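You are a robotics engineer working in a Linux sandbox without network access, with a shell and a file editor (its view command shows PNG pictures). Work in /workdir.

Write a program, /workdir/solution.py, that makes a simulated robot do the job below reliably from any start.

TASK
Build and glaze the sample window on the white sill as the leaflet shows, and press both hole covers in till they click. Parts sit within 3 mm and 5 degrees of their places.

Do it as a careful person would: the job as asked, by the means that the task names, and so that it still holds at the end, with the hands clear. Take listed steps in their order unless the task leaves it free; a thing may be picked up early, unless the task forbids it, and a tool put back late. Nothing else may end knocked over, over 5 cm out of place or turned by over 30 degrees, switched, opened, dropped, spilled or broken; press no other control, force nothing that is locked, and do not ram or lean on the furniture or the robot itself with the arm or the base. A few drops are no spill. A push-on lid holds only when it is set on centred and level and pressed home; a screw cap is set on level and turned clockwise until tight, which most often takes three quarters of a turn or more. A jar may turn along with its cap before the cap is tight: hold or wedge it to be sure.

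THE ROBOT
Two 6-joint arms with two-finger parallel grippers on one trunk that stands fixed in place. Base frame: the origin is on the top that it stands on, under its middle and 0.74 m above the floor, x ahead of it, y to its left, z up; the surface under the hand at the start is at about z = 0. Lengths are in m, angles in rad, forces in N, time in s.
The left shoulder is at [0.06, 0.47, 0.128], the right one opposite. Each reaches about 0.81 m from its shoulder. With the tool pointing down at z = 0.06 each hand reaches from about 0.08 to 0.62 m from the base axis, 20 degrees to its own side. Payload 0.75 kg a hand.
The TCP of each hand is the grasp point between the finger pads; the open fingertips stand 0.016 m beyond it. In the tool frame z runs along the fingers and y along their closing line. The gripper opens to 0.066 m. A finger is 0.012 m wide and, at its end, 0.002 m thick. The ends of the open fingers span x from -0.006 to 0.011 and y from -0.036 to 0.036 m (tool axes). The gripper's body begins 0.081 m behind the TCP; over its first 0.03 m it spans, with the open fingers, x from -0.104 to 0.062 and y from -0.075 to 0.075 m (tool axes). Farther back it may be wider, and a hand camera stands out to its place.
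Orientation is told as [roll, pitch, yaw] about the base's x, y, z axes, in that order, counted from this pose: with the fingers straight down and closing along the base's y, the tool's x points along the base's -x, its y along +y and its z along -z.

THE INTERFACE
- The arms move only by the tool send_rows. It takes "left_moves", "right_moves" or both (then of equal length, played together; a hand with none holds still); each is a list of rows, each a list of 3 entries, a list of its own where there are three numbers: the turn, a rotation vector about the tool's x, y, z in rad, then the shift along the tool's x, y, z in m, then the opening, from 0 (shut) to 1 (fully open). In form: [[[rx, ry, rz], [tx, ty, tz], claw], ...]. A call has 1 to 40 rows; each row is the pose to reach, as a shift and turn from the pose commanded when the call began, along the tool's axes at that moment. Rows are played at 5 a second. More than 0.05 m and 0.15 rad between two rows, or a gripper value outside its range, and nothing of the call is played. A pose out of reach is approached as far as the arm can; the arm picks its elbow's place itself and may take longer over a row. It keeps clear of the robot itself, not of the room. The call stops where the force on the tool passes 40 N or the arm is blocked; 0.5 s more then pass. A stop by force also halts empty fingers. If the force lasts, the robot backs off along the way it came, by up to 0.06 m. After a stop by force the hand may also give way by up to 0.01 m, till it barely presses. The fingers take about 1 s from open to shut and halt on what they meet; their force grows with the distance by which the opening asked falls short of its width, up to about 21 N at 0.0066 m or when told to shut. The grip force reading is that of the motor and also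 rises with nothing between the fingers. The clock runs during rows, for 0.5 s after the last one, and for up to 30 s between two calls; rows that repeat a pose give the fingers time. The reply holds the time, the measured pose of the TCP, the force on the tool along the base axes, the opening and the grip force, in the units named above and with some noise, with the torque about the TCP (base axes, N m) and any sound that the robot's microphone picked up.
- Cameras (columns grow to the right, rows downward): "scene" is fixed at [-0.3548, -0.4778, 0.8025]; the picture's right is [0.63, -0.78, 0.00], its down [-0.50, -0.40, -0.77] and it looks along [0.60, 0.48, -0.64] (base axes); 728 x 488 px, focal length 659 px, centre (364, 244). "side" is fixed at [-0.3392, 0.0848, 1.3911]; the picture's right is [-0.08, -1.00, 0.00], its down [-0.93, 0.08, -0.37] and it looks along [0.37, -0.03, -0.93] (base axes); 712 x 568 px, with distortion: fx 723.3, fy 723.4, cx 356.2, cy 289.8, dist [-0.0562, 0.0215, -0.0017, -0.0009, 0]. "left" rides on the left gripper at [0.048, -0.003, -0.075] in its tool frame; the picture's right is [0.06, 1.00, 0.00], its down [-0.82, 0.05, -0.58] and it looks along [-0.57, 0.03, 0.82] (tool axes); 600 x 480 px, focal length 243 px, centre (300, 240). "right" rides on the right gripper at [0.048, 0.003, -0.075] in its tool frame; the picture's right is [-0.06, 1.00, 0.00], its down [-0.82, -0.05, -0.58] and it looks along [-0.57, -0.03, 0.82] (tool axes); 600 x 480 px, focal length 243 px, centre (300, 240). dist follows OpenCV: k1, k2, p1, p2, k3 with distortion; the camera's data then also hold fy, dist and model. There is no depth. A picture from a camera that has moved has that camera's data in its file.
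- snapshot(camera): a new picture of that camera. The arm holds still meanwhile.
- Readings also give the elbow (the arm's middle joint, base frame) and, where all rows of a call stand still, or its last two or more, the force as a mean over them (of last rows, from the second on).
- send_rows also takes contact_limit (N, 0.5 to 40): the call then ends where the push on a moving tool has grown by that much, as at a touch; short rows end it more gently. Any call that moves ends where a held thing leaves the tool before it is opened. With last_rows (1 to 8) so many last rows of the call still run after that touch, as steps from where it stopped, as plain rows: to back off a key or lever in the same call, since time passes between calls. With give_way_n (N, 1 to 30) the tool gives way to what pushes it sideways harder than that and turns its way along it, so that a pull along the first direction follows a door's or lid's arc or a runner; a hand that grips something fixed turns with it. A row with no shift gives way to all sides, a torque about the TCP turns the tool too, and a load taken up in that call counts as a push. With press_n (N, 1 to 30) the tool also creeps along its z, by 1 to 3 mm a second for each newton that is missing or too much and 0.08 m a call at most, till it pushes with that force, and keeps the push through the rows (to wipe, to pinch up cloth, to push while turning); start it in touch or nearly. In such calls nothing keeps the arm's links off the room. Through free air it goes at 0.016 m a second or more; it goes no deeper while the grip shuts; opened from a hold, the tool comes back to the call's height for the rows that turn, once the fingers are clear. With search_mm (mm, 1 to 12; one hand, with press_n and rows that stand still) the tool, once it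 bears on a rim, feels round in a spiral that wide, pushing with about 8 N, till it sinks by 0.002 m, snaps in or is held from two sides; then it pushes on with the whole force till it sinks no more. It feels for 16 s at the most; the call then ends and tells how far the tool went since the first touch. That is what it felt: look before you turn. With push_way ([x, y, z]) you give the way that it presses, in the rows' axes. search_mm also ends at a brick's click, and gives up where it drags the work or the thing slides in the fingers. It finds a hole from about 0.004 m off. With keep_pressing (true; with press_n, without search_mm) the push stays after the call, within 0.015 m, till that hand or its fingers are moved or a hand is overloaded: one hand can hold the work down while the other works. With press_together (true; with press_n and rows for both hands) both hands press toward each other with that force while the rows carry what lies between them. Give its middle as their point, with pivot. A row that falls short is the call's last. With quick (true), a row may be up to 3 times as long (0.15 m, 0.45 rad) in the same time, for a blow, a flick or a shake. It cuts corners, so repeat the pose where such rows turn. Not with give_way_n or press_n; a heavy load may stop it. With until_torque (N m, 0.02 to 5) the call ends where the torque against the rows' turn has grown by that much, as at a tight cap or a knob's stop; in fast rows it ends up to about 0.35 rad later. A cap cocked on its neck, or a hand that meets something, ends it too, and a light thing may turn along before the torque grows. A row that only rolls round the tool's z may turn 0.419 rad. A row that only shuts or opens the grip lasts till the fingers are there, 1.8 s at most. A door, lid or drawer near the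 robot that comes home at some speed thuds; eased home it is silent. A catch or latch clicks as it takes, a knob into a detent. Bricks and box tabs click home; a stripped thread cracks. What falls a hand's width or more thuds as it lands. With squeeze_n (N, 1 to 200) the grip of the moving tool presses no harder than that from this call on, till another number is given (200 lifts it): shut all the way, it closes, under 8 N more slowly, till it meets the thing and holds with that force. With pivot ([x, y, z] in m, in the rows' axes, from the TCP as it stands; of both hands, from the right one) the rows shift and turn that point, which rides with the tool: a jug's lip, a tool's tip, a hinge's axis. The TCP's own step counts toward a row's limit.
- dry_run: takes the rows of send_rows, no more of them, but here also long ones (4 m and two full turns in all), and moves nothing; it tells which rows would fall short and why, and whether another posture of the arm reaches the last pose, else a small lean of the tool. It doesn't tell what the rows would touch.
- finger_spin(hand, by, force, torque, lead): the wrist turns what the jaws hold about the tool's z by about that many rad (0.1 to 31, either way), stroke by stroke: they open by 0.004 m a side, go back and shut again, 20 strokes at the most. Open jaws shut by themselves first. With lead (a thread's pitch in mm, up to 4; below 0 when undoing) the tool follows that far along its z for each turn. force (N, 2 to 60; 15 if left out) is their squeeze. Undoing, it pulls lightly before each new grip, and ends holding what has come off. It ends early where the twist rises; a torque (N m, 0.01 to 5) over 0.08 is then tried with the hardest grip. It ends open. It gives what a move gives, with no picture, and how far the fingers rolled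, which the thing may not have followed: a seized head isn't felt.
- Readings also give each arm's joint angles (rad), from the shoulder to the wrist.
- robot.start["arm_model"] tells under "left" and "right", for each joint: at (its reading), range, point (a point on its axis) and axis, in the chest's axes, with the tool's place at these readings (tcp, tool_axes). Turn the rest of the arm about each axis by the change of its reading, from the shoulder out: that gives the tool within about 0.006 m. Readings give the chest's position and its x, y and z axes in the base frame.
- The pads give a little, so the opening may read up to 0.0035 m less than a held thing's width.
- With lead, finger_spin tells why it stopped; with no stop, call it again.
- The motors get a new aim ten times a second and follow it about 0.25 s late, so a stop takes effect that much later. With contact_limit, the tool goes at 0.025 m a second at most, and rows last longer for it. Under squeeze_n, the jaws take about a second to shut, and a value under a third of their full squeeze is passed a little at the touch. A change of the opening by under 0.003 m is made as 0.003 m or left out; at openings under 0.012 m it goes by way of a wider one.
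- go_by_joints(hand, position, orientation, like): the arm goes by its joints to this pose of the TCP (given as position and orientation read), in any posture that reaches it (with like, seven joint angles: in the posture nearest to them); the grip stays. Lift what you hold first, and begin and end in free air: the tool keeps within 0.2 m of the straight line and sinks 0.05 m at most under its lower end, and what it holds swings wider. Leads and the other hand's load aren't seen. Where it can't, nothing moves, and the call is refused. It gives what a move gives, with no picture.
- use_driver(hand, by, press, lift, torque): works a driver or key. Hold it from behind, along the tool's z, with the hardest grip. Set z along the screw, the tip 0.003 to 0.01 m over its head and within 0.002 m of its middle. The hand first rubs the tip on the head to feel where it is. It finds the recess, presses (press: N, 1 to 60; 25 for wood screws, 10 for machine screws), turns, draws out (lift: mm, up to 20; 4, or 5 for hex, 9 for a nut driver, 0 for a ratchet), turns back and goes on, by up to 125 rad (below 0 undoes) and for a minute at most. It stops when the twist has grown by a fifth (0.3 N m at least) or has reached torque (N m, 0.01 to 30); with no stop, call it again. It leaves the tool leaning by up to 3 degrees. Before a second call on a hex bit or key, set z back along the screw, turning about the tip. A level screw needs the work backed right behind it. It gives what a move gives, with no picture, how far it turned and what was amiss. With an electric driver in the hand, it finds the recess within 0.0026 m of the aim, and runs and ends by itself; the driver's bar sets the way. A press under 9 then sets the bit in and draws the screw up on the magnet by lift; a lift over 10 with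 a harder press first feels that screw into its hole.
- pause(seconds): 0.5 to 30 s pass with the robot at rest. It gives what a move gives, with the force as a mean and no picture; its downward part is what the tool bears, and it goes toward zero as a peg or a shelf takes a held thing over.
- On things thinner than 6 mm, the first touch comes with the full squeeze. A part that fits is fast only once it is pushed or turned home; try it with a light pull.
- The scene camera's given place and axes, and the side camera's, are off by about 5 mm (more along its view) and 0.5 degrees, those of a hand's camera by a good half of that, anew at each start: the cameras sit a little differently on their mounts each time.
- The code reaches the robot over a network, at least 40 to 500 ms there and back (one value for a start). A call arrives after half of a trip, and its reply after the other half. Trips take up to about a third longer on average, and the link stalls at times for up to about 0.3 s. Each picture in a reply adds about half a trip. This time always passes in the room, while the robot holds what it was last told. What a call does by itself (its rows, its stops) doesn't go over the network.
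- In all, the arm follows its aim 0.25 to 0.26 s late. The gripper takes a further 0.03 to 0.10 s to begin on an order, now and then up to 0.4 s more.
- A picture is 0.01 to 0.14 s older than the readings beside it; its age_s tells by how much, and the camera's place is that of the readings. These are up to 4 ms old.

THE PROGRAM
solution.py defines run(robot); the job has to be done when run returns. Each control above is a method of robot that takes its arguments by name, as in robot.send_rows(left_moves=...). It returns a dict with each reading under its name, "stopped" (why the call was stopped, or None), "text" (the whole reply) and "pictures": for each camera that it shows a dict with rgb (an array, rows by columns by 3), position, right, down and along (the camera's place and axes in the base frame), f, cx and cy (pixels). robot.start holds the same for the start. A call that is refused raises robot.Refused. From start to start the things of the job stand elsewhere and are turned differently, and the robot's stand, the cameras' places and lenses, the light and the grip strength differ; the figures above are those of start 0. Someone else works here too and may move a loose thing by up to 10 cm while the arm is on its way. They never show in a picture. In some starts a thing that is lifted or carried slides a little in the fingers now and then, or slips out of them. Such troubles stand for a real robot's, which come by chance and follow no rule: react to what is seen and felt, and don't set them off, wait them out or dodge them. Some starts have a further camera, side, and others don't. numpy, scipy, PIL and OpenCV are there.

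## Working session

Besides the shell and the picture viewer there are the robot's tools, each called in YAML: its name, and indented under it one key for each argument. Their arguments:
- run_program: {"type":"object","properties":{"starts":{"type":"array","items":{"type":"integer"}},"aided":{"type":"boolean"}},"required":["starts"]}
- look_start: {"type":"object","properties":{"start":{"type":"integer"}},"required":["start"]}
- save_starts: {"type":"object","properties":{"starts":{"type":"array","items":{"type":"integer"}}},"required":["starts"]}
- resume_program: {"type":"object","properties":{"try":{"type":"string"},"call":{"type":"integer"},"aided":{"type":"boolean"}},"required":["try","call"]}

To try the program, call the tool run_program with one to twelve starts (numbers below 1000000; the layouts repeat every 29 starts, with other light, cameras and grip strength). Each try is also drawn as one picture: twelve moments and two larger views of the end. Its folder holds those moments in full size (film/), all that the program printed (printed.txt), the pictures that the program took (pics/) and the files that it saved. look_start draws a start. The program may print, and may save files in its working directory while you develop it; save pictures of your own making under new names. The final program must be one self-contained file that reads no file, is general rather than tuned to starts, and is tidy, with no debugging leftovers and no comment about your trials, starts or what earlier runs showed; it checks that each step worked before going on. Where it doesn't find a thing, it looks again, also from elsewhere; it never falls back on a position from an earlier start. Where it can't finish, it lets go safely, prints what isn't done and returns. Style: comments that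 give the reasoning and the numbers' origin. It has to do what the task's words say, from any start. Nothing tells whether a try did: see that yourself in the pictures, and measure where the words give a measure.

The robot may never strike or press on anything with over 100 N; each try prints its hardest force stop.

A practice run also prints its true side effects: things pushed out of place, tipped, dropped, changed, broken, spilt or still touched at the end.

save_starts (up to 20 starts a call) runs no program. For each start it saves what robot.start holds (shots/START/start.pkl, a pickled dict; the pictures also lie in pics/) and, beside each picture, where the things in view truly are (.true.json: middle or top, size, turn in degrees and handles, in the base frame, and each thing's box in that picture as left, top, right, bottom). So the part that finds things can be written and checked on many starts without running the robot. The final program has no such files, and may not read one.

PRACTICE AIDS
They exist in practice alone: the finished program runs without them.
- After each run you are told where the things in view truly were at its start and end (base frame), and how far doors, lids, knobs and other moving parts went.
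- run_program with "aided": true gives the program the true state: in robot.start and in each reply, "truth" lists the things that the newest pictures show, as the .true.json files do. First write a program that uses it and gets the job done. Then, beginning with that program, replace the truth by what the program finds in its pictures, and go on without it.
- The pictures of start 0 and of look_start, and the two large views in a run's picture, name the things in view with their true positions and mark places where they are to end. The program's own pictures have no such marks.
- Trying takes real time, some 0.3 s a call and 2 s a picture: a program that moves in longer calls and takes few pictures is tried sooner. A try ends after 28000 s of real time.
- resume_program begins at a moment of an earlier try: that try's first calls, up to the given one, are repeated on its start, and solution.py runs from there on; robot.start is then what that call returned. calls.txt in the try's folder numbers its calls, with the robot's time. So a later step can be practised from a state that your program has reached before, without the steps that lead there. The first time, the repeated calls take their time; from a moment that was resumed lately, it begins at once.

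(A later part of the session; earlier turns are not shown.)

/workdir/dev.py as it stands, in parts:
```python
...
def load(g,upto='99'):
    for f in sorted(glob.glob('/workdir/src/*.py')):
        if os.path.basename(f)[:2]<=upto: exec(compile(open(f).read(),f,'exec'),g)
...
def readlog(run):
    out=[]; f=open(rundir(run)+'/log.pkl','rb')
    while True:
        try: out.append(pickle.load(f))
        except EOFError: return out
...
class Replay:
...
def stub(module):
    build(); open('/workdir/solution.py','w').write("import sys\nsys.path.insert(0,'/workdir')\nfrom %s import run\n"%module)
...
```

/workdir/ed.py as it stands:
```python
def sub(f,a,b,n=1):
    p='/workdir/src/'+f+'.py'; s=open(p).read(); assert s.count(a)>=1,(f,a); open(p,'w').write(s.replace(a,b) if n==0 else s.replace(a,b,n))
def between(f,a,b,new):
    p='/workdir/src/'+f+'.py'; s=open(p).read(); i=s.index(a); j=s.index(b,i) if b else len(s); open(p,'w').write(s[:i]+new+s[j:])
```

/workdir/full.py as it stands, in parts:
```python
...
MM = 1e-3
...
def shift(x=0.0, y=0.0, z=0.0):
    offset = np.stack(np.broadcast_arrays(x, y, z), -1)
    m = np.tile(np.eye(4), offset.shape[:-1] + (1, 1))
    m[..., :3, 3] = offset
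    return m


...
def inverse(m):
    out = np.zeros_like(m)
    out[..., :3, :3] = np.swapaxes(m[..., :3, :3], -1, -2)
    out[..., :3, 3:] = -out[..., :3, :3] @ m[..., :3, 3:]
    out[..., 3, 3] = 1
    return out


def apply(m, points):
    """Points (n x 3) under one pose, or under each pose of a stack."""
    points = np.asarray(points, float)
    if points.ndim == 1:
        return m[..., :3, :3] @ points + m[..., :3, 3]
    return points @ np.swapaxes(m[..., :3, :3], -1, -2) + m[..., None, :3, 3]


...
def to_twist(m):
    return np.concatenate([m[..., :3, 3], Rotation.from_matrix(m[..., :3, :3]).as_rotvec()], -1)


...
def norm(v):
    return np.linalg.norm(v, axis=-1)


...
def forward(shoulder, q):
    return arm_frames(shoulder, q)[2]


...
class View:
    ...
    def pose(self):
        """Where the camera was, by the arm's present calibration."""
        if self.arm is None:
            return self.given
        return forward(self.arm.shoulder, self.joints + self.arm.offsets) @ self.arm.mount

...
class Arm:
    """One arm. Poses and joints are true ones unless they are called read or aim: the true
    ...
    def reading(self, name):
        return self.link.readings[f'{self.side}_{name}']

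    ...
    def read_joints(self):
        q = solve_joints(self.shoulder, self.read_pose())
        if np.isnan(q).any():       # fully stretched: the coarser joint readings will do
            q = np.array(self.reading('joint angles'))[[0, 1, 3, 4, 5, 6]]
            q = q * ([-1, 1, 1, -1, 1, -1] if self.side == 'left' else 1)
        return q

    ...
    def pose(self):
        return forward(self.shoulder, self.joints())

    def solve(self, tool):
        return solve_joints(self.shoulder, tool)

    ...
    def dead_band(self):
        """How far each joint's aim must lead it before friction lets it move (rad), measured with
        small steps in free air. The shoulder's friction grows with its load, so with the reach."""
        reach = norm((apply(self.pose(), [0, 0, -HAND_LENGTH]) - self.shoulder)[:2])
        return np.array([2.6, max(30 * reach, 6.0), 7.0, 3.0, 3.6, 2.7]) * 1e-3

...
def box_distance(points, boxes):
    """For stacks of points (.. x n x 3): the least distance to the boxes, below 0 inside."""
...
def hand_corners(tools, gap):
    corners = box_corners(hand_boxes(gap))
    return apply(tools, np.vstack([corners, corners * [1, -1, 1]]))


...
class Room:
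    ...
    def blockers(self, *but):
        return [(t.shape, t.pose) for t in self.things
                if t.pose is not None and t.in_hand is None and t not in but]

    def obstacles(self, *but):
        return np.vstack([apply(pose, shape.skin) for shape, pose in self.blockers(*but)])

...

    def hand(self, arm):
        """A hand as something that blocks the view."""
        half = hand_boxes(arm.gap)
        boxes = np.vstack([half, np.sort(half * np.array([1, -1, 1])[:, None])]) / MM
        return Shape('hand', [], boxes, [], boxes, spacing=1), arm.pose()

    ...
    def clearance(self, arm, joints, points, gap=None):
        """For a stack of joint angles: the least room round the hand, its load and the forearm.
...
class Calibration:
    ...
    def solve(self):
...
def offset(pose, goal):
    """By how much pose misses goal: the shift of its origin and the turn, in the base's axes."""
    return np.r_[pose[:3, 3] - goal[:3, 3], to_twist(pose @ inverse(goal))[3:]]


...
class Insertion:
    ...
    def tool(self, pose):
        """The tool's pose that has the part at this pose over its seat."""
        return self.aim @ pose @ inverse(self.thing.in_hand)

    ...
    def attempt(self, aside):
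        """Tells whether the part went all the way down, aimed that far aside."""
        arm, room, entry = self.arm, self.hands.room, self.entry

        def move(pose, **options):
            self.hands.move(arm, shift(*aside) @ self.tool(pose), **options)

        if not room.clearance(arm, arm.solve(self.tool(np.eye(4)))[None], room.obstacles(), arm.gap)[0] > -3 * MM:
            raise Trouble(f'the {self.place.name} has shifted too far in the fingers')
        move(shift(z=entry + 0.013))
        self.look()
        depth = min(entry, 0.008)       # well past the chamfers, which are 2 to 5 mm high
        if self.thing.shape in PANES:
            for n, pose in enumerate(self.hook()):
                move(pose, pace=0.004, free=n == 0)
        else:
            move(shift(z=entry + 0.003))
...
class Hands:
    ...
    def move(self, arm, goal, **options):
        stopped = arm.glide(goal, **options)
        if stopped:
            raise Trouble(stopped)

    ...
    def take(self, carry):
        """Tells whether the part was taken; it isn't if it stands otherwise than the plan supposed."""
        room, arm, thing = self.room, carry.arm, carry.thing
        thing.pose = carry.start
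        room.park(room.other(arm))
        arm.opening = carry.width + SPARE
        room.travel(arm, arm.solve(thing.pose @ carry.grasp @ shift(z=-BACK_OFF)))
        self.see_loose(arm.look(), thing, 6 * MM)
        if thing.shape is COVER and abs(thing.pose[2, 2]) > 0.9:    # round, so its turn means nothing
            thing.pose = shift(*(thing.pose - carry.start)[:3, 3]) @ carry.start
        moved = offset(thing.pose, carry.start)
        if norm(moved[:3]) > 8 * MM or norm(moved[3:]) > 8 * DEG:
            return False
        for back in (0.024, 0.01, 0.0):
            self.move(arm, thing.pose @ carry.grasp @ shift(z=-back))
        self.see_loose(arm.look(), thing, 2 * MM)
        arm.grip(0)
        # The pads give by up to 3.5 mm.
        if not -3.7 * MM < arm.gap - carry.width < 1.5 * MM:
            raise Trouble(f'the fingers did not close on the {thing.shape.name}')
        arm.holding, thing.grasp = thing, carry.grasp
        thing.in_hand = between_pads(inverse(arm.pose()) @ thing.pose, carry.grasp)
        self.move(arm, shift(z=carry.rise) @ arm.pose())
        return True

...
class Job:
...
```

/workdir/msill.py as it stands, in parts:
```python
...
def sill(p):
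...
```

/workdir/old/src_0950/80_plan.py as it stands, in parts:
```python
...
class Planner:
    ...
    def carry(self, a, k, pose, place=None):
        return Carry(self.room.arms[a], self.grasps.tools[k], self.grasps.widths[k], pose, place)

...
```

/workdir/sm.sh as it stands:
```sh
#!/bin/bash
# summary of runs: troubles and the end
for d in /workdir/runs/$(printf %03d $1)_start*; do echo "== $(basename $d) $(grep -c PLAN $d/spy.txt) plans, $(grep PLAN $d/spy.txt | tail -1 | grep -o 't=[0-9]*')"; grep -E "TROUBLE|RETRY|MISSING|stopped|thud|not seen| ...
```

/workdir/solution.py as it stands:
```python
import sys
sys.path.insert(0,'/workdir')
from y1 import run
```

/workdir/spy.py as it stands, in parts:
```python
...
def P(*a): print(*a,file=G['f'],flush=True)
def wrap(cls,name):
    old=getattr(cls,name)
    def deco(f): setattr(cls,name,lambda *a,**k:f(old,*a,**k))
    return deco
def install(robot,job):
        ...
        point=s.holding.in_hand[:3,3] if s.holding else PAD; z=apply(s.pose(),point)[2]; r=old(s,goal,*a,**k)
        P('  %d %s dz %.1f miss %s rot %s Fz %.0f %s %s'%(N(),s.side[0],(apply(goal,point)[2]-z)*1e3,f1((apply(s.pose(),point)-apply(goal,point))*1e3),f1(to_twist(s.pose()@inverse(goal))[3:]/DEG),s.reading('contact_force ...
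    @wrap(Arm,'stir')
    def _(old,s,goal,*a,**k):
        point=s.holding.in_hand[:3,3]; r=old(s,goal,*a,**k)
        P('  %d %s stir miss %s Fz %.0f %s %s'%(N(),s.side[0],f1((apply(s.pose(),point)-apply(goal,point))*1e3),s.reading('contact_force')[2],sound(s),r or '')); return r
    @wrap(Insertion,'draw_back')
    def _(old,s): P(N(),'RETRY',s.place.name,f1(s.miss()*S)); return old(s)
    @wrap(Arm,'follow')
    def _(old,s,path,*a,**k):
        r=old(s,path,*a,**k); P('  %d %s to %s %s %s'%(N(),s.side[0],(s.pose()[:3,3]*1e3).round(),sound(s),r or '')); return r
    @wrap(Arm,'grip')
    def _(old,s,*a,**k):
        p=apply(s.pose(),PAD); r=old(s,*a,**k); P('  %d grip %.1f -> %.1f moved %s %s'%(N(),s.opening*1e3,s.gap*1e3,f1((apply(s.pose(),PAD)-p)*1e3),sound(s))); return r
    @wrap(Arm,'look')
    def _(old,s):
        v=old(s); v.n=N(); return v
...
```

```bash
cd /workdir; cat > e7.py <<'E'
import dev,sys,numpy as np
L=dev.readlog('/workdir/runs/'+sys.argv[1]); side=sys.argv[4]
for n in range(int(sys.argv[2]),int(sys.argv[3])):
    nm,k,r=L[n]
    if nm=='send_rows':
        rows=k[side+'_moves']; print(n,len(rows),np.round(np.array(rows[-1][1])*1e3,1),np.round(np.array(rows[-1][0])*1e3,1),'->',r[side+'_position'],r[side+'_joint angles'],r[side+'_contact_force'],r['stopped'], r['time'], r['text'][:120].replace('\n',' ') if 'reach' in r['text'] else '')
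E
python e7.py 030_start18 188 197 left; grep -h " dz " runs/0{26,28,30}_*/spy.txt | awk '{gsub(/[\[\]]/,""); if ($8<-3.5) print}' | cut -c1-80 | head -40
```

```text
188 21 [-247.3  114.7   55.9] [  60.5  359.9 -690.5] -> [0.5415, 0.33, 0.069] [0.19, 0.737, 0.0, 1.009, 0.234, 1.613, 0.927] [10.3, -1.7, 2.7] None 295.1 
190 2 [ 0.5 -1.  20.6] [ -1.4 -10.5  -1.9] -> [0.5368, 0.3245, 0.0504] [0.204, 0.733, 0.0, 1.075, 0.232, 1.543, 0.925] [8.7, -2.0, 2.7] None 296.3 
191 2 [-3.6  1.7 30.3] [-26.4  17.6  -8.3] -> [0.5326, 0.3225, 0.0264] [0.211, 0.757, 0.0, 1.115, 0.23, 1.492, 0.925] [3.3, 0.3, 4.8] None 297.2 
192 1 [  4.2  -2.8 -10.4] [ 34.2 -19.9   9.6] -> [0.5306, 0.3208, 0.0205] [0.213, 0.752, 0.0, 1.141, 0.234, 1.464, 0.923] [19.3, -4.9, -3.5] None 298.0 
194 1 [-3.2  1.4  8.8] [-13.1  10.4 -10.3] -> [0.5303, 0.3206, 0.0204] [0.213, 0.752, 0.0, 1.145, 0.234, 1.463, 0.922] [-1.0, -0.1, -1.0] None 298.9 
195 1 [ 0. -0.  0.] [0. 0. 0.] -> [0.5303, 0.3207, 0.0204] [0.213, 0.752, 0.0, 1.145, 0.234, 1.463, 0.922] [-0.5, -0.1, -0.5] None 299.9 
196 2 [  6.   -0.6 -23.9] [ 12.5 -11.5   4.8] -> [0.5286, 0.3209, 0.0326] [0.213, 0.738, 0.0, 1.129, 0.236, 1.501, 0.929] [0.2, 0.3, -6.7] None 300.9 
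  412 l dz 15.0 miss -0.5 1.8 -4.1 rot 0.5 0.1 0.2 Fz -9  
  69 r dz -25.0 miss 0.3 -1.9 -3.9 rot -0.5 0.2 -0.0 Fz -1  
  77 r dz 10.2 miss 1.4 7.9 -10.2 rot 9.7 -0.5 0.0 Fz -3  out of reach
  196 l dz -27.2 miss -0.8 -0.5 -4.1 rot -0.0 0.3 -0.2 Fz 0  
  317 r dz -22.3 miss -1.4 0.2 -4.2 rot -0.3 0.1 0.1 Fz 1  
  338 r dz 15.0 miss -0.6 1.0 -3.8 rot 0.3 0.2 0.0 Fz -9  
  441 r dz 35.0 miss 0.7 -2.1 -4.8 rot -0.6 -0.1 0.1 Fz -9  
  486 r dz 15.0 miss -1.1 -2.7 -4.5 rot -0.6 0.1 0.2 Fz -10  
  322 r dz 23.9 miss -15.1 -0.1 -9.4 rot 0.1 0.0 -0.1 Fz 2  out of reach
  94 r dz -6.3 miss -0.2 -1.0 -4.7 rot -0.2 0.1 -0.4 Fz 0  
  415 l dz 15.0 miss -0.8 0.3 -3.6 rot 0.5 0.3 -0.0 Fz -10  
  361 l dz 15.0 miss -0.1 0.5 -4.3 rot 0.2 0.2 -0.0 Fz -8  
  422 l dz -20.1 miss 0.1 4.3 -8.5 rot 0.8 -0.2 0.3 Fz 2  
  449 l dz 15.0 miss -0.3 1.1 -5.9 rot 0.5 0.1 0.0 Fz -10  
  135 r dz -23.9 miss -0.5 1.2 -4.2 rot -0.3 0.4 -0.2 Fz 5  
  375 r dz -10.8 miss -0.7 -1.0 -4.5 rot -0.2 0.3 -0.2 Fz 2  
  383 r dz 43.3 miss -1.1 0.3 -8.3 rot -0.8 0.6 -0.1 Fz -7  
  447 l dz -12.8 miss -0.2 3.3 -8.1 rot 0.8 0.4 0.2 Fz 6  
  475 r dz 15.0 miss -1.6 -2.7 -6.5 rot -0.8 0.4 0.3 Fz -11  
  113 r dz -13.4 miss -0.7 0.0 -4.2 rot -0.1 0.2 0.1 Fz 0  
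  588 l dz 35.0 miss -1.4 1.1 -3.9 rot 0.3 0.4 0.1 Fz -10  
  646 l dz -19.2 miss -0.9 -1.4 -3.6 rot 0.1 0.3 -0.2 Fz -3  
  676 l dz 15.0 miss -0.3 0.7 -5.5 rot 0.7 0.3 -0.1 Fz -10  
  220 r dz -8.0 miss 1.0 -2.9 -4.5 rot -0.5 0.1 -0.5 Fz 1  
  313 r dz 15.0 miss -0.8 -1.9 -4.4 rot -0.4 0.4 -0.4 Fz -9  
  316 r dz -19.3 miss 1.1 -2.7 -5.6 rot -0.6 0.4 -0.4 Fz 3  
  338 l dz 35.0 miss -2.7 0.8 -3.7 rot 0.1 0.6 0.2 Fz -10  
  375 l dz -19.7 miss -0.5 -0.2 -3.8 rot 0.1 0.0 -0.5 Fz 6  
  405 l dz 15.0 miss -0.5 2.1 -4.1 rot 0.6 0.1 0.1 Fz -10  
  335 r dz -14.2 miss -0.2 -1.6 -5.6 rot -0.4 0.3 0.2 Fz 1  
  340 r dz -2.2 miss -1.2 -0.3 -3.7 rot 0.0 0.2 0.1 Fz 2  
  424 l dz 15.0 miss -0.5 1.2 -5.4 rot 0.7 0.2 0.0 Fz -10  
  352 r dz -17.5 miss -2.2 1.1 -6.3 rot -0.4 0.0 0.1 Fz 2  
  444 l dz 15.0 miss -0.1 1.8 -4.0 rot 0.7 0.0 0.1 Fz -10  
  247 r dz -8.0 miss -0.9 -1.4 -5.3 rot -0.2 0.4 -0.1 Fz 3  
  300 r dz 0.3 miss -0.2 -0.1 -4.1 rot -0.3 0.2 -0.1 Fz 0  
  60 l dz -31.5 miss -0.5 1.9 -4.4 rot 0.6 0.4 0.2 Fz -2  
  206 l dz -9.4 miss -0.8 1.5 -3.8 rot 0.1 0.1 -0.1 Fz -2  
  277 l dz 15.0 miss -0.6 1.2 -3.7 rot 0.4 0.3 0.1 Fz -9  
  507 l dz 17.4 miss 10.3 3.2 -5.5 rot 0.2 -1.3 -0.5 Fz -3  
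```

```bash
cd /workdir; export OMP_NUM_THREADS=1; cat > l3.py <<'E'
# aim, joints and force after each move, by replay
import sys,dev,full,pickle
from full import *
for run in sys.argv[1:]:
    robot=dev.Replay('/workdir/runs/'+run); job=Job(robot); D=[]; old=Arm.play
    def play(s,aims,free=True,**k):
        q0=s.read_joints(); a0=s.aim; lag=s.lag; r=old(s,aims,free,**k)
        D.append(dict(n=robot.n,side=s.side,q0=q0,a0=a0,aims=np.array(aims),q=s.read_joints(),F=np.r_[s.reading('contact_force'),s.reading('wrist_torque')],free=free,stopped=r,lag=lag,band=s.dead_band(),shoulder=s.shoulder,held=s.holding and s.holding.shape.name)); return r
    Arm.play=play
    try: job.run()
    except dev.End as e: print(e)
    Arm.play=old; pickle.dump(D,open('/tmp/l3_%s.pkl'%run,'wb')); print(run,len(D))
E
(timeout 570 python l3.py 030_start18 030_start5 > /tmp/a.txt 2>&1 & timeout 570 python l3.py 030_start16 030_start17 > /tmp/b.txt 2>&1; wait); cat /tmp/a.txt /tmp/b.txt | tail
```

```text
setting block 2: the setting block 2 does not go in
The window is built and both covers have clicked.
030_start18 384
The window is built and both covers have clicked.
030_start5 325
right hole cover: the hole cover is not where it was
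The window is built and both covers have clicked.
030_start16 328
The window is built and both covers have clicked.
030_start17 353
```

```bash
cd /workdir; export OMP_NUM_THREADS=1; cat > l4.py <<'E'
import dev,full,pickle,glob
from full import *
def jac(sh,q):
    T=forward(sh,q); Ts=forward(sh,q+1e-5*np.eye(6))
    return np.c_[Ts[:,:3,3]-T[:3,3],to_twist(Ts@inverse(T))[:,3:]]/1e-5   # joints x 6
def feats(q,j):
    s=np.sin; a,b=q[:,1],q[:,1]+q[:,2]
    T=forward(np.zeros(3),np.c_[0*q[:,0],q[:,1:]]); z=T[:,:3,2]; x=T[:,:3,0]
    return np.c_[np.ones(len(q)),s(a),np.cos(a),s(b),z[:,0],x[:,0],z[:,1],x[:,1]]
if __name__=='__main__':
 for f in sorted(glob.glob('/tmp/l3_*')):
  D=pickle.load(open(f,'rb'))
  for side in('left','right'):
    d=[x for x in D if x['side']==side and not x['stopped']]
    q=np.array([x['q'] for x in d]); e=np.array([x['aims'][-1]-x['q'] for x in d]); tau=np.array([jac(x['shoulder'],x['q'])@x['F'] for x in d]); out=[]
    for j in range(6):
        A=np.c_[tau[:,j],feats(q,j)]; c=np.linalg.lstsq(A,e[:,j],rcond=None)[0]; r=e[:,j]-A@c
        k=np.abs(r)<3*r.std(); c=np.linalg.lstsq(A[k],e[k,j],rcond=None)[0]; r=e[:,j]-A@c
        out.append('%.1f (%.1f of %.1f; t%.2f)'%(c[0]*1e3,1.48*np.median(np.abs(r))*1e3,e[:,j].std()*1e3,np.median(np.abs(tau[:,j]))))
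    print(f[12:-4],side[0],len(d),' '.join(out))
E
python l4.py
```

```text
start16 l 183 -1.2 (2.9 of 3.2; t0.19) -4.5 (7.4 of 12.4; t1.16) -2.2 (4.7 of 7.7; t1.48) -1.2 (5.1 of 8.3; t0.10) 0.0 (4.2 of 5.6; t0.36) -36.2 (5.3 of 6.1; t0.02)
start16 r 145 -0.2 (3.1 of 5.6; t0.18) -3.6 (8.2 of 12.2; t1.34) -2.5 (5.4 of 8.2; t1.91) -0.6 (5.3 of 8.6; t0.11) 0.3 (4.7 of 5.5; t0.53) 7.3 (5.1 of 7.1; t0.03)
start17 l 213 -2.2 (2.4 of 2.8; t0.18) -4.9 (6.8 of 12.8; t1.03) -2.4 (4.9 of 7.0; t1.21) -9.2 (5.7 of 7.3; t0.10) 0.3 (5.0 of 5.2; t0.48) 15.4 (4.6 of 5.2; t0.03)
start17 r 140 -0.2 (4.0 of 6.0; t0.18) -3.5 (5.9 of 11.6; t1.32) -2.5 (4.4 of 8.0; t1.41) -5.4 (8.4 of 10.3; t0.10) 0.3 (5.0 of 6.5; t0.41) -16.3 (5.1 of 7.9; t0.02)
start18 l 231 -1.7 (2.6 of 3.8; t0.18) -4.2 (6.9 of 12.0; t1.45) -2.8 (5.5 of 9.3; t1.60) -8.6 (8.6 of 9.1; t0.10) 0.1 (5.3 of 5.7; t0.40) -13.5 (5.9 of 6.2; t0.02)
start18 r 153 -0.2 (2.5 of 3.4; t0.15) -3.8 (6.4 of 11.1; t1.12) -2.6 (4.2 of 8.0; t1.43) -3.8 (6.0 of 8.6; t0.07) 0.2 (4.4 of 6.0; t0.38) -14.3 (5.2 of 5.5; t0.02)
start5 l 158 0.1 (3.0 of 4.1; t0.24) -4.1 (8.4 of 13.9; t1.05) -2.5 (5.4 of 8.8; t1.76) -5.2 (6.7 of 8.6; t0.11) 0.4 (4.7 of 6.2; t0.68) -1.2 (4.7 of 6.4; t0.03)
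start5 r 167 -0.6 (2.6 of 3.3; t0.12) -4.0 (5.6 of 11.0; t1.29) -2.9 (4.6 of 7.8; t1.80) -8.1 (7.2 of 7.7; t0.08) 0.2 (5.0 of 5.2; t0.34) -29.4 (5.9 of 5.4; t0.03)
```

```bash
cd /workdir; export OMP_NUM_THREADS=1; cat > l5.py <<'E'
from l4 import *
ALL=[]
for f in sorted(glob.glob('/tmp/l3_*')):
  D=pickle.load(open(f,'rb'))
  for side in('left','right'):
    d=[x for x in D if x['side']==side]
    q=np.array([x['q'] for x in d]); e=np.array([x['aims'][-1]-x['q'] for x in d]); tau=np.array([jac(x['shoulder'],x['q'])@x['F'] for x in d]); out=[]
    ok=(np.abs(np.diff(q,axis=0)).max(1)<.15)&np.array([not a['stopped'] and not b['stopped'] for a,b in zip(d,d[1:])])
    de,dt=np.diff(e,axis=0)[ok],np.diff(tau,axis=0)[ok]; ALL.append((de,dt))
    for j in range(6):
        c=(dt[:,j]@de[:,j])/(dt[:,j]@dt[:,j]); r=de[:,j]-c*dt[:,j]
        out.append('%.1f (%.1f of %.1f)'%(c*1e3,r.std()*1e3,de[:,j].std()*1e3))
    print(f[12:-4],side[0],ok.sum(),' '.join(out))
de,dt=[np.vstack(x) for x in zip(*ALL)]
C=np.linalg.lstsq(dt,de,rcond=None)[0]; print((C.T*1e3).round(1),((de-dt@C).std(0)*1e3))
E
python l5.py
```

```text
start16 l 140 -1.4 (3.1 of 3.1) -4.1 (10.5 of 12.8) -1.7 (5.9 of 7.1) -4.1 (3.8 of 3.9) 0.1 (5.6 of 5.6) -16.9 (4.3 of 4.3)
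start16 r 100 -2.4 (2.9 of 3.2) -2.4 (9.3 of 10.7) -1.8 (5.4 of 7.8) 0.9 (3.4 of 3.4) 0.4 (4.9 of 4.9) 7.2 (4.4 of 4.4)
start17 l 164 -2.1 (2.6 of 2.7) -3.6 (9.3 of 11.3) -1.9 (5.1 of 6.8) -6.1 (3.5 of 3.7) 0.5 (5.3 of 5.4) 9.2 (4.3 of 4.3)
start17 r 100 -1.0 (3.3 of 3.3) -1.9 (9.5 of 10.6) -2.1 (5.4 of 8.4) -3.7 (3.6 of 3.7) 0.9 (5.5 of 5.8) -2.7 (4.1 of 4.1)
start18 l 185 -1.3 (2.9 of 2.9) -3.3 (10.1 of 12.6) -2.2 (6.3 of 8.8) -3.2 (3.5 of 3.6) -0.2 (5.8 of 5.9) -7.6 (4.2 of 4.2)
start18 r 111 -1.4 (2.7 of 2.7) -2.7 (8.5 of 10.3) -1.8 (4.5 of 6.3) -3.7 (3.5 of 3.6) 0.2 (5.2 of 5.2) -23.9 (4.5 of 4.6)
start5 l 112 -0.7 (3.2 of 3.2) -3.7 (11.2 of 13.9) -1.7 (6.2 of 7.7) -1.2 (4.2 of 4.2) 0.0 (5.6 of 5.6) 6.8 (4.3 of 4.3)
start5 r 125 -1.6 (3.1 of 3.1) -2.8 (5.4 of 8.2) -2.8 (4.0 of 7.5) -7.2 (3.8 of 4.0) 0.9 (5.0 of 5.1) -0.4 (4.8 of 4.8)
[[ -1.2   0.1  -0.2  -0.1   0.2   5.8]
 [ -0.2  -4.4   0.6   0.6   4.7   4.3]
 [ -0.   -0.2  -3.   -2.4   2.4   3.4]
 [ -0.   -0.1  -0.   -2.7  -0.  -13.6]
 [  0.4  -0.1   1.9   1.9  -2.2  -3.4]
 [  0.5  -0.    0.1  -0.9   0.   -1.2]] [2.94 4.45 4.86 3.62 4.66 4.37]
```

```bash
cd /workdir; export OMP_NUM_THREADS=1; cat > l6.py <<'E'
from l4 import *
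DS=[[x for x in pickle.load(open(f,'rb')) if x['side']==side] for f in sorted(glob.glob('/tmp/l3_*')) for side in('left','right')]
for d in DS:
    for x in d: x['J']=jac(x['shoulder'],x['q'])[:,:3]
def run(mode,q0=.2,far=.15,sur=None,bs=1,still=True):
    E=[];Q=[]
    for d in DS:
        lag=np.zeros(6); doubt=np.full(6,10.)
        for x in d:
            if x['stopped']: lag=np.zeros(6); doubt=np.full(6,10.); continue
            ex=before=x['q0']; band=x['band']*bs
            for rest in x['aims']-lag: ex=np.clip(ex,rest-band,rest+band)
            inn=ex-x['q']; mv=norm(ex-before)
            if x['free'] and mv<.15 and len(x['aims'])<6: E.append(inn@x['J']); Q.append(inn)
            doubt=doubt+q0+(mv/far)**2
            if not x['free']: continue
            dd=doubt.copy()
            if sur: dd=dd+np.maximum(np.abs(inn)/(sur*band)-1,0)**2*2
            g=dd/(dd+1)
            if mode>=1:
                moved=(np.abs(x['q']-before)>.0007)|(np.abs(ex-before)>.0007); g=g*moved
            lag=lag+inn*g; doubt=dd*(1-g)
    E=np.array(E)*1e3; n=norm(E[:,:2]); z=np.abs(E[:,2])
    return 'lat %.2f %.2f %.2f  z %.2f %.2f %.2f max %.1f  q %s'%(*np.percentile(n,[50,90,99]),*np.percentile(z,[50,90,99]),z.max(),(np.array(Q).std(0)*1e3).round(1))
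print('now',run(0)); print('perjoint',run(1))
for s in (.2,.35,.6): print('sur',s,run(1,sur=s))
for b in (.7,.85,1.15): print('band',b,run(1,sur=.35,bs=b))
for q in (.05,.5): print('q',q,run(1,q0=q,sur=.35))
E
python l6.py
```

```text
now lat 0.79 1.71 2.87  z 0.51 1.84 3.98 max 9.5  q [2.3 3.5 4.5 2.9 4.3 3.7]
perjoint lat 0.79 1.70 2.87  z 0.51 1.84 3.98 max 9.5  q [2.2 3.5 4.5 2.9 4.3 3.7]
sur 0.2 lat 0.82 1.75 2.78  z 0.61 1.94 4.38 max 9.5  q [2.3 3.5 4.6 3.2 4.5 4.1]
sur 0.35 lat 0.79 1.79 2.79  z 0.56 1.92 4.67 max 9.5  q [2.3 3.4 4.5 3.2 4.4 4.1]
sur 0.6 lat 0.78 1.74 2.79  z 0.55 1.86 4.43 max 9.5  q [2.2 3.4 4.5 3.1 4.4 4. ]
band 0.7 lat 0.98 2.12 3.38  z 0.71 5.41 9.57 max 12.4  q [2.3 5.6 5.4 3.1 4.6 4.1]
band 0.85 lat 0.88 1.89 3.09  z 0.70 3.37 6.77 max 9.2  q [2.2 4.3 4.8 3.1 4.5 4. ]
band 1.15 lat 0.81 1.85 3.12  z 0.55 1.80 3.58 max 11.9  q [2.4 3.5 4.4 3.3 4.5 4.1]
q 0.05 lat 0.80 1.79 2.81  z 0.55 1.93 4.79 max 9.5  q [2.3 3.5 4.5 3.2 4.4 4. ]
q 0.5 lat 0.80 1.79 2.78  z 0.56 1.94 4.41 max 9.6  q [2.3 3.4 4.5 3.2 4.4 4.1]
```

```bash
cd /workdir; python - <<'E'
from ed import *
sub('90_hands','''        for back in (0.024, 0.01, 0.0):
            self.move(arm, thing.pose @ carry.grasp @ shift(z=-back))
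''','''        tool = thing.pose @ carry.grasp
        for back in (0.024, 0.01, 0, 0, 0, 0):
            self.move(arm, tool @ shift(z=-back))
            # A stretched arm may overshoot, and a block leaves the fingertips only 1.5 mm over the sill.
            if back == 0 and (np.abs(offset(arm.pose(), tool)[:3]) < np.array([2.5, 2.5, 1.8]) * MM).all():
                break
''')
sub('90_hands','''        if not room.clearance(arm, arm.solve(self.tool(np.eye(4)))[None], room.obstacles(), arm.gap)[0] > -3 * MM:
''','''        if room.intrusion(self.tool(np.eye(4)), arm.gap) > 3 * MM:
''')
sub('50_room','''    def hand(self, arm):
''','''    def intrusion(self, tool, gap):
        """How deep the hand's corners would stick in something known."""
        corners = hand_corners(tool, gap)
        return -min(box_distance(apply(inverse(pose), corners), shape.bulk) for shape, pose in self.blockers())

    def hand(self, arm):
''')
s=open('spy.py').read()
s=s.replace("""    @wrap(Arm,'follow')""","""    @wrap(Room,'intrusion')
    def _(old,s,*a):
        r=old(s,*a)
        if r>0: P(N(),'INTRUSION %.1f'%(r*1e3))
        return r
    @wrap(Arm,'follow')""",1)
open('spy.py','w').write(s)
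E
python -c "import dev; dev.stub('y1')"; python -c "import spy"
```

```text
(no output)
```

run_program:
  starts: [19,20,21,22,23,24,25,26]
  aided: true

```text
start 19: the program ran to its end; ended at 813 s after 514 calls; force stops 0; side effects: none; picture: runs/031_start19/film.png
truly, at the start (base frame, m): frame spigot middle [0.34, -0.293, 0.023], turned 11.0 degrees; white window stile middle [0.4, -0.122, 0.052], turned 15.0 degrees; frame spigot middle [0.263, -0.324, 0.023], turned -106.0 degrees; white window mullion middle [0.049, -0.336, 0.052], turned -18.0 degrees; frame spigot middle [0.243, -0.173, 0.023], turned -85.0 degrees; white window stile middle [0.405, -0.302, 0.052], turned -72.0 degrees; blue setting block middle [0.428, 0.333, 0.009], turned 18.0 degrees; blue setting block middle [0.054, 0.087, 0.009], turned 169.0 degrees; blue setting block middle [0.096, -0.024, 0.009], turned 142.0 degrees; blue setting block middle [0.222, 0.142, 0.009], turned -75.0 degrees; green tinted pane middle [0.321, 0.415, 0.055], turned -90.0 degrees; blue tinted pane middle [0.381, 0.415, 0.055], turned -90.0 degrees; white head rail middle [0.168, 0.042, 0.019], turned -89.0 degrees; black hole cover middle [0.42, -0.233, 0.008], turned -18.0 degrees; black hole cover middle [-0.045, -0.127, 0.008], turned 82.0 degrees; leaflet middle [0.561, 0.117, 0.133], turned -92.0 degrees
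truly, at the end (base frame, m): frame spigot middle [0.291, 0.07, 0.043], turned 90.0 degrees; white window stile middle [0.292, 0.243, 0.092], turned -90.0 degrees; frame spigot middle [0.291, -0.108, 0.043], turned -90.0 degrees; white window mullion middle [0.292, 0.069, 0.092], turned 90.0 degrees; frame spigot middle [0.291, 0.248, 0.043], turned 90.0 degrees; white window stile middle [0.291, -0.104, 0.092], turned 90.0 degrees; blue setting block middle [0.291, 0.196, 0.044], turned 90.0 degrees; blue setting block middle [0.291, 0.018, 0.044], turned -90.0 degrees; blue setting block middle [0.291, -0.056, 0.044], turned -90.0 degrees; blue setting block middle [0.291, 0.122, 0.044], turned -90.0 degrees; green tinted pane middle [0.292, 0.158, 0.092], turned -90.0 degrees; blue tinted pane middle [0.292, -0.02, 0.092], turned -90.0 degrees; white head rail middle [0.292, 0.069, 0.148], turned -90.0 degrees; black hole cover middle [0.292, -0.109, 0.167], turned 3.0 degrees; black hole cover middle [0.292, 0.247, 0.167], turned 33.0 degrees; leaflet middle [0.561, 0.117, 0.133], turned -92.0 degrees
The window is built and both covers have clicked.

start 20: the program ran to its end; ended at 866 s after 518 calls; force stops 0; side effects: none; picture: runs/031_start20/film.png
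truly, at the start (base frame, m): frame spigot middle [0.361, -0.272, 0.023], turned 17.0 degrees; white window stile middle [0.173, -0.222, 0.052], turned -174.0 degrees; frame spigot middle [0.088, -0.068, 0.023], turned -38.0 degrees; white window mullion middle [0.442, -0.383, 0.052], turned 16.0 degrees; frame spigot middle [0.563, -0.376, 0.023], turned -1.0 degrees; white window stile middle [0.225, -0.498, 0.052], turned 43.0 degrees; blue setting block middle [0.162, 0.268, 0.009], turned 39.0 degrees; blue setting block middle [0.036, 0.21, 0.009], turned 179.0 degrees; blue setting block middle [0.587, 0.38, 0.009], turned -88.0 degrees; blue setting block middle [0.111, 0.12, 0.009], turned -131.0 degrees; green tinted pane middle [0.371, 0.365, 0.055], turned -90.0 degrees; blue tinted pane middle [0.431, 0.365, 0.055], turned -90.0 degrees; white head rail middle [0.46, -0.107, 0.019], turned 89.0 degrees; black hole cover middle [0.236, -0.01, 0.008], turned -158.0 degrees; black hole cover middle [0.245, -0.369, 0.008], turned -11.0 degrees; leaflet middle [0.604, -0.002, 0.133], turned -91.0 degrees
truly, at the end (base frame, m): frame spigot middle [0.341, 0.02, 0.043], turned 90.0 degrees; white window stile middle [0.341, 0.194, 0.092], turned -90.0 degrees; frame spigot middle [0.341, 0.198, 0.043], turned 90.0 degrees; white window mullion middle [0.341, 0.02, 0.092], turned 90.0 degrees; white window stile middle [0.342, -0.153, 0.092], turned 90.0 degrees; blue setting block middle [0.341, 0.071, 0.044], turned -90.0 degrees; blue setting block middle [0.341, -0.033, 0.044], turned -90.0 degrees; blue setting block middle [0.341, 0.145, 0.044], turned -90.0 degrees; blue setting block middle [0.341, -0.106, 0.044], turned 90.0 degrees; green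 tinted pane middle [0.341, 0.11, 0.092], turned -90.0 degrees; blue tinted pane middle [0.342, -0.07, 0.092], turned -90.0 degrees; white head rail middle [0.342, 0.021, 0.148], turned 90.0 degrees; black hole cover middle [0.341, 0.199, 0.167], turned -145.0 degrees; black hole cover middle [0.342, -0.157, 0.167], turned 51.0 degrees
The window is built and both covers have clicked.

start 21: the program ran to its end; ended at 928 s after 650 calls; force stops 0; side effects: none; picture: runs/031_start21/film.png
truly, at the start (base frame, m): frame spigot middle [0.448, -0.386, 0.023], turned 134.0 degrees; white window stile middle [0.375, -0.235, 0.052], turned -178.0 degrees; frame spigot middle [0.479, -0.272, 0.023], turned 67.0 degrees; white window mullion middle [0.429, -0.482, 0.052], turned -76.0 degrees; frame spigot middle [0.347, -0.362, 0.023], turned 3.0 degrees; white window stile middle [0.185, -0.192, 0.052], turned -127.0 degrees; blue setting block middle [0.266, 0.182, 0.009], turned 91.0 degrees; blue setting block middle [0.18, 0.383, 0.009], turned -49.0 degrees; blue setting block middle [0.431, -0.039, 0.009], turned 36.0 degrees; blue setting block middle [0.279, 0.335, 0.009], turned -69.0 degrees; green tinted pane middle [0.371, 0.365, 0.055], turned -90.0 degrees; blue tinted pane middle [0.431, 0.365, 0.055], turned -90.0 degrees; white head rail middle [0.153, 0.049, 0.019], turned 82.0 degrees; black hole cover middle [0.435, -0.255, 0.008], turned 100.0 degrees; black hole cover middle [0.176, -0.375, 0.008], turned -175.0 degrees; leaflet middle [0.574, 0.067, 0.133], turned -86.0 degrees
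truly, at the end (base frame, m): frame spigot middle [0.341, -0.158, 0.043], turned 90.0 degrees; white window stile middle [0.342, -0.154, 0.092], turned 90.0 degrees; frame spigot middle [0.341, 0.198, 0.043], turned 90.0 degrees; white window mullion middle [0.341, 0.02, 0.092], turned 90.0 degrees; frame spigot middle [0.341, 0.02, 0.043], turned 90.0 degrees; white window stile middle [0.341, 0.194, 0.092], turned -90.0 degrees; blue setting block middle [0.341, -0.033, 0.044], turned 90.0 degrees; blue setting block middle [0.341, 0.145, 0.044], turned -90.0 degrees; blue setting block middle [0.341, -0.107, 0.044], turned 90.0 degrees; blue setting block middle [0.341, 0.071, 0.044], turned 90.0 degrees; green tinted pane middle [0.341, 0.11, 0.092], turned -90.0 degrees; blue tinted pane middle [0.342, -0.07, 0.092], turned -90.0 degrees; white head rail middle [0.341, 0.02, 0.148], turned -90.0 degrees; black hole cover middle [0.34, 0.198, 0.167], turned 122.0 degrees; black hole cover middle [0.342, -0.158, 0.167], turned 159.0 degrees
The window is built and both covers have clicked.

start 22: the program ran to its end; ended at 929 s after 647 calls; force stops 0; side effects: none; picture: runs/031_start22/film.png
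truly, at the start (base frame, m): frame spigot middle [0.097, -0.279, 0.023], turned -109.0 degrees; white window stile middle [0.258, -0.434, 0.052], turned 164.0 degrees; frame spigot middle [-0.01, -0.338, 0.023], turned -47.0 degrees; white window mullion middle [0.125, -0.219, 0.052], turned 29.0 degrees; frame spigot middle [0.417, -0.525, 0.023], turned -57.0 degrees; white window stile middle [0.294, -0.344, 0.052], turned -24.0 degrees; blue setting block middle [0.223, 0.099, 0.009], turned 140.0 degrees; blue setting block middle [0.158, 0.373, 0.009], turned 72.0 degrees; blue setting block middle [0.382, 0.151, 0.009], turned 57.0 degrees; blue setting block middle [0.4, -0.047, 0.009], turned -37.0 degrees; green tinted pane middle [0.321, 0.315, 0.055], turned -90.0 degrees; blue tinted pane middle [0.381, 0.315, 0.055], turned -90.0 degrees; white head rail middle [0.144, 0.045, 0.019], turned -99.0 degrees; black hole cover middle [0.395, -0.126, 0.008], turned -115.0 degrees; black hole cover middle [0.202, -0.449, 0.008], turned -9.0 degrees; leaflet middle [0.546, -0.069, 0.133], turned -87.0 degrees
truly, at the end (base frame, m): frame spigot middle [0.291, -0.03, 0.043], turned -90.0 degrees; white window stile middle [0.292, -0.204, 0.092], turned 90.0 degrees; frame spigot middle [0.291, 0.148, 0.043], turned 90.0 degrees; white window mullion middle [0.291, -0.03, 0.092], turned -90.0 degrees; frame spigot middle [0.291, -0.208, 0.043], turned -90.0 degrees; white window stile middle [0.291, 0.144, 0.092], turned -90.0 degrees; blue setting block middle [0.291, -0.082, 0.044], turned -90.0 degrees; blue setting block middle [0.292, 0.096, 0.044], turned -90.0 degrees; blue setting block middle [0.292, 0.022, 0.044], turned -90.0 degrees; blue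 setting block middle [0.291, -0.156, 0.044], turned -90.0 degrees; green tinted pane middle [0.292, 0.06, 0.092], turned -90.0 degrees; blue tinted pane middle [0.292, -0.121, 0.092], turned 90.0 degrees; white head rail middle [0.292, -0.03, 0.148], turned 90.0 degrees; black hole cover middle [0.291, 0.148, 0.167], turned -171.0 degrees; black hole cover middle [0.292, -0.208, 0.167], turned -5.0 degrees
left spigot: stopped in row 6 (right hand): the held thing left the tool; the commanded pose is now the measured one
left hole cover: the hole cover is not where it was
The window is built and both covers have clicked.

start 23: the program ran to its end; ended at 984 s after 648 calls; force stops 0; side effects: none; picture: runs/031_start23/film.png
truly, at the start (base frame, m): frame spigot middle [0.323, -0.254, 0.023], turned 135.0 degrees; white window stile middle [0.435, -0.19, 0.052], turned -66.0 degrees; frame spigot middle [0.37, -0.308, 0.023], turned 93.0 degrees; white window mullion middle [0.461, -0.253, 0.052], turned 11.0 degrees; frame spigot middle [0.278, -0.094, 0.023], turned -148.0 degrees; white window stile middle [0.326, -0.527, 0.052], turned -180.0 degrees; blue setting block middle [0.487, 0.392, 0.009], turned 91.0 degrees; blue setting block middle [0.466, 0.137, 0.009], turned -31.0 degrees; blue setting block middle [0.084, 0.331, 0.009], turned 2.0 degrees; blue setting block middle [0.407, 0.062, 0.009], turned 135.0 degrees; green tinted pane middle [0.371, 0.365, 0.055], turned -90.0 degrees; blue tinted pane middle [0.431, 0.365, 0.055], turned -90.0 degrees; white head rail middle [0.15, -0.067, 0.019], turned 74.0 degrees; black hole cover middle [0.32, -0.336, 0.008], turned -175.0 degrees; black hole cover middle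 [0.162, -0.353, 0.008], turned 122.0 degrees; leaflet middle [0.6, 0.067, 0.133], turned -91.0 degrees
truly, at the end (base frame, m): frame spigot middle [0.341, 0.02, 0.043], turned -90.0 degrees; white window stile middle [0.341, 0.194, 0.092], turned -90.0 degrees; frame spigot middle [0.341, -0.158, 0.043], turned 90.0 degrees; white window mullion middle [0.341, 0.02, 0.092], turned -90.0 degrees; frame spigot middle [0.341, 0.198, 0.043], turned -90.0 degrees; white window stile middle [0.341, -0.154, 0.092], turned 90.0 degrees; blue setting block middle [0.342, 0.145, 0.044], turned 90.0 degrees; blue setting block middle [0.341, -0.033, 0.044], turned -90.0 degrees; blue setting block middle [0.341, 0.071, 0.044], turned 90.0 degrees; blue setting block middle [0.341, -0.106, 0.044], turned -90.0 degrees; green tinted pane middle [0.341, 0.108, 0.092], turned -90.0 degrees; blue tinted pane middle [0.341, -0.07, 0.092], turned 90.0 degrees; white head rail middle [0.341, 0.019, 0.148], turned 90.0 degrees; black hole cover middle [0.341, 0.197, 0.167], turned -13.0 degrees; black hole cover middle [0.34, -0.159, 0.167], turned 100.0 degrees
setting block 1: the setting block is not where it was
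right stile: the right stile does not go in
right stile: the stile is not where it was
The window is built and both covers have clicked.

start 24: the program ran to its end; ended at 1048 s after 576 calls; force stops 0; side effects: none; picture: runs/031_start24/film.png
truly, at the start (base frame, m): frame spigot middle [0.105, 0.002, 0.023], turned -153.0 degrees; white window stile middle [0.434, -0.326, 0.052], turned -118.0 degrees; frame spigot middle [0.399, -0.08, 0.023], turned 4.0 degrees; white window mullion middle [0.395, 0.099, 0.052], turned 70.0 degrees; frame spigot middle [0.051, -0.297, 0.023], turned -148.0 degrees; white window stile middle [0.277, -0.24, 0.052], turned 111.0 degrees; blue setting block middle [0.223, 0.13, 0.009], turned 41.0 degrees; blue setting block middle [0.522, 0.364, 0.009], turned 171.0 degrees; blue setting block middle [0.261, 0.429, 0.009], turned 121.0 degrees; blue setting block middle [0.403, 0.187, 0.009], turned -11.0 degrees; green tinted pane middle [0.321, 0.415, 0.055], turned -90.0 degrees; blue tinted pane middle [0.381, 0.415, 0.055], turned -90.0 degrees; white head rail middle [0.171, 0.087, 0.019], turned -90.0 degrees; black hole cover middle [0.108, -0.074, 0.008], turned -124.0 degrees; black hole cover middle [0.342, -0.32, 0.008], turned 169.0 degrees; leaflet middle [0.558, 0.042, 0.133], turned -92.0 degrees
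truly, at the end (base frame, m): frame spigot middle [0.291, 0.248, 0.043], turned -90.0 degrees; white window stile middle [0.291, -0.104, 0.092], turned 90.0 degrees; white window mullion middle [0.29, 0.07, 0.092], turned 90.0 degrees; frame spigot middle [0.291, -0.108, 0.043], turned 90.0 degrees; white window stile middle [0.292, 0.244, 0.092], turned -90.0 degrees; blue setting block middle [0.291, -0.057, 0.044], turned 90.0 degrees; blue setting block middle [0.291, 0.121, 0.044], turned -90.0 degrees; blue setting block middle [0.291, 0.196, 0.044], turned 90.0 degrees; blue setting block middle [0.291, 0.018, 0.044], turned 90.0 degrees; green tinted pane middle [0.291, 0.159, 0.092], turned -90.0 degrees; blue tinted pane middle [0.29, -0.019, 0.092], turned 90.0 degrees; white head rail middle [0.291, 0.07, 0.148], turned 90.0 degrees; black hole cover middle [0.291, 0.248, 0.167], turned 122.0 degrees; black hole cover middle [0.291, -0.108, 0.167], turned -66.0 degrees
left spigot: stopped in row 5 (left hand): the held thing left the tool; the commanded pose is now the measured one
The window is built and both covers have clicked.

start 25: the program ran to its end; ended at 876 s after 710 calls; force stops 0; side effects: none; picture: runs/031_start25/film.png
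truly, at the start (base frame, m): frame spigot middle [0.262, -0.167, 0.023], turned -173.0 degrees; white window stile middle [0.519, -0.396, 0.052], turned -53.0 degrees; frame spigot middle [0.396, -0.556, 0.023], turned -117.0 degrees; white window mullion middle [0.569, -0.313, 0.052], turned 52.0 degrees; frame spigot middle [0.152, -0.376, 0.023], turned -158.0 degrees; white window stile middle [0.53, -0.477, 0.052], turned -96.0 degrees; blue setting block middle [0.432, 0.021, 0.009], turned 126.0 degrees; blue setting block middle [0.293, 0.261, 0.009], turned -153.0 degrees; blue setting block middle [0.173, 0.279, 0.009], turned -43.0 degrees; blue setting block middle [0.114, 0.338, 0.009], turned -137.0 degrees; green tinted pane middle [0.371, 0.315, 0.055], turned -90.0 degrees; blue tinted pane middle [0.431, 0.315, 0.055], turned -90.0 degrees; white head rail middle [0.198, -0.006, 0.019], turned -91.0 degrees; black hole cover middle [0.408, -0.337, 0.008], turned 76.0 degrees; black hole cover middle [0.269, -0.42, 0.008], turned -92.0 degrees; leaflet middle [0.593, -0.027, 0.133], turned -97.0 degrees
truly, at the end (base frame, m): frame spigot middle [0.341, 0.148, 0.043], turned -90.0 degrees; white window stile middle [0.342, 0.143, 0.092], turned -90.0 degrees; frame spigot middle [0.341, -0.03, 0.043], turned 90.0 degrees; white window mullion middle [0.341, -0.03, 0.092], turned 90.0 degrees; frame spigot middle [0.341, -0.208, 0.043], turned 90.0 degrees; white window stile middle [0.341, -0.204, 0.092], turned 90.0 degrees; blue setting block middle [0.341, -0.156, 0.044], turned 90.0 degrees; blue setting block middle [0.341, -0.082, 0.044], turned -90.0 degrees; blue setting block middle [0.341, 0.022, 0.044], turned 90.0 degrees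; blue setting block middle [0.341, 0.096, 0.044], turned 90.0 degrees; green tinted pane middle [0.342, 0.059, 0.092], turned -90.0 degrees; blue tinted pane middle [0.341, -0.119, 0.092], turned -90.0 degrees; white head rail middle [0.341, -0.031, 0.148], turned 90.0 degrees; black hole cover middle [0.342, 0.147, 0.167], turned 178.0 degrees; black hole cover middle [0.341, -0.209, 0.167], turned -75.0 degrees
The window is built and both covers have clicked.

start 26: the program ran to its end; ended at 981 s after 538 calls; force stops 0; side effects: none; picture: runs/031_start26/film.png
truly, at the start (base frame, m): frame spigot middle [0.376, -0.307, 0.023], turned 104.0 degrees; white window stile middle [0.437, -0.011, 0.052], turned 127.0 degrees; frame spigot middle [0.065, -0.203, 0.023], turned -176.0 degrees; white window mullion middle [0.435, 0.06, 0.052], turned -118.0 degrees; frame spigot middle [0.219, -0.105, 0.023], turned -3.0 degrees; white window stile middle [0.466, -0.307, 0.052], turned 149.0 degrees; blue setting block middle [0.261, 0.412, 0.009], turned -6.0 degrees; blue setting block middle [0.074, 0.054, 0.009], turned -79.0 degrees; blue setting block middle [0.502, 0.253, 0.009], turned 92.0 degrees; blue setting block middle [0.429, 0.204, 0.009], turned 165.0 degrees; green tinted pane middle [0.371, 0.365, 0.055], turned -90.0 degrees; blue tinted pane middle [0.431, 0.365, 0.055], turned -90.0 degrees; white head rail middle [0.235, 0.151, 0.019], turned 75.0 degrees; black hole cover middle [0.241, -0.461, 0.008], turned -40.0 degrees; black hole cover middle [0.027, -0.33, 0.008], turned -93.0 degrees; leaflet middle [0.601, -0.049, 0.133], turned -88.0 degrees
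truly, at the end (base frame, m): frame spigot middle [0.341, -0.158, 0.043], turned -90.0 degrees; white window stile middle [0.341, 0.194, 0.092], turned -90.0 degrees; frame spigot middle [0.341, 0.02, 0.043], turned -90.0 degrees; white window mullion middle [0.341, 0.02, 0.092], turned -90.0 degrees; frame spigot middle [0.341, 0.198, 0.043], turned 90.0 degrees; white window stile middle [0.342, -0.154, 0.092], turned 90.0 degrees; blue setting block middle [0.341, 0.146, 0.044], turned 90.0 degrees; blue setting block middle [0.341, -0.107, 0.044], turned 90.0 degrees; blue setting block middle [0.341, 0.071, 0.044], turned -90.0 degrees; blue setting block middle [0.341, -0.032, 0.044], turned 90.0 degrees; green tinted pane middle [0.342, 0.109, 0.092], turned -90.0 degrees; blue tinted pane middle [0.341, -0.071, 0.092], turned 90.0 degrees; white head rail middle [0.342, 0.02, 0.148], turned -90.0 degrees; black hole cover middle [0.342, -0.158, 0.167], turned -66.0 degrees; black hole cover middle [0.341, 0.198, 0.167], turned 166.0 degrees
The window is built and both covers have clicked.
```

```bash
cd /workdir; ./sm.sh 31 130 14; grep -h INTRUS runs/031_*/spy.txt | head; cp -r src old/src_031
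```

```text
== 031_start19 17 plans, t=657
== 031_start20 16 plans, t=685
211 RETRY setting block 4 [1.5 4.2 6.0 0.9 0.2 0.3]
== 031_start21 19 plans, t=746
368 RETRY left stile [0.6 -2.9 25.5 1.7 0.0 0.4]
== 031_start22 18 plans, t=785
  80 r to [ 142. -273.  170.]  stopped in row 6 (right hand): the held thing left the tool; the commanded pose is now the measured
80 TROUBLE stopped in row 6 (right hand): the held thing left the tool; the commanded pose is now the measured one
192 RETRY middle spigot [0.5 -0.6 18.6 -4.2 -0.5 0.1]
286 RETRY setting block 2 [2.1 -1.5 5.3 -0.6 0.2 0.3]
317 RETRY setting block 3 [2.4 1.9 5.4 0.6 -0.5 -0.4]
346 RETRY setting block 4 [0.8 3.1 5.6 0.8 -0.6 0.1]
540 TROUBLE the hole cover is not where it was
== 031_start23 21 plans, t=825
127 TROUBLE the setting block is not where it was
318 RETRY right stile [2.7 1.4 26.8 0.0 -0.4 -0.5]
325 RETRY right stile [2.6 0.6 26.7 -0.3 -0.7 -0.1]
332 RETRY right stile [1.8 3.1 26.8 -0.2 -0.6 0.0]
339 RETRY right stile [2.2 0.5 26.5 -0.5 -0.6 -0.3]
346 RETRY right stile [0.6 1.0 26.7 -0.2 -0.9 0.0]
353 RETRY right stile [3.0 1.3 26.5 0.1 -0.7 0.1]
360 RETRY right stile [2.5 4.8 29.4 -2.7 -1.2 -0.2]
367 RETRY right stile [1.7 -1.1 29.2 -2.2 -0.6 -0.4]
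369 TROUBLE the right stile does not go in
384 TROUBLE the stile is not where it was
== 031_start24 18 plans, t=790
  67 l to [113.   8. 147.]  stopped in row 5 (left hand): the held thing left the tool; the commanded pose is now the measured one
67 TROUBLE stopped in row 5 (left hand): the held thing left the tool; the commanded pose is now the measured one
145 RETRY middle spigot [0.7 -0.4 17.8 -1.3 0.1 -0.1]
== 031_start25 17 plans, t=707
== 031_start26 16 plans, t=732
204 INTRUSION 0.6
206 INTRUSION 0.7
213 INTRUSION 0.8
366 INTRUSION 2.5
428 INTRUSION 1.9
321 INTRUSION 0.1
114 INTRUSION 0.0
312 INTRUSION 1.5
319 INTRUSION 1.2
341 INTRUSION 0.2
```

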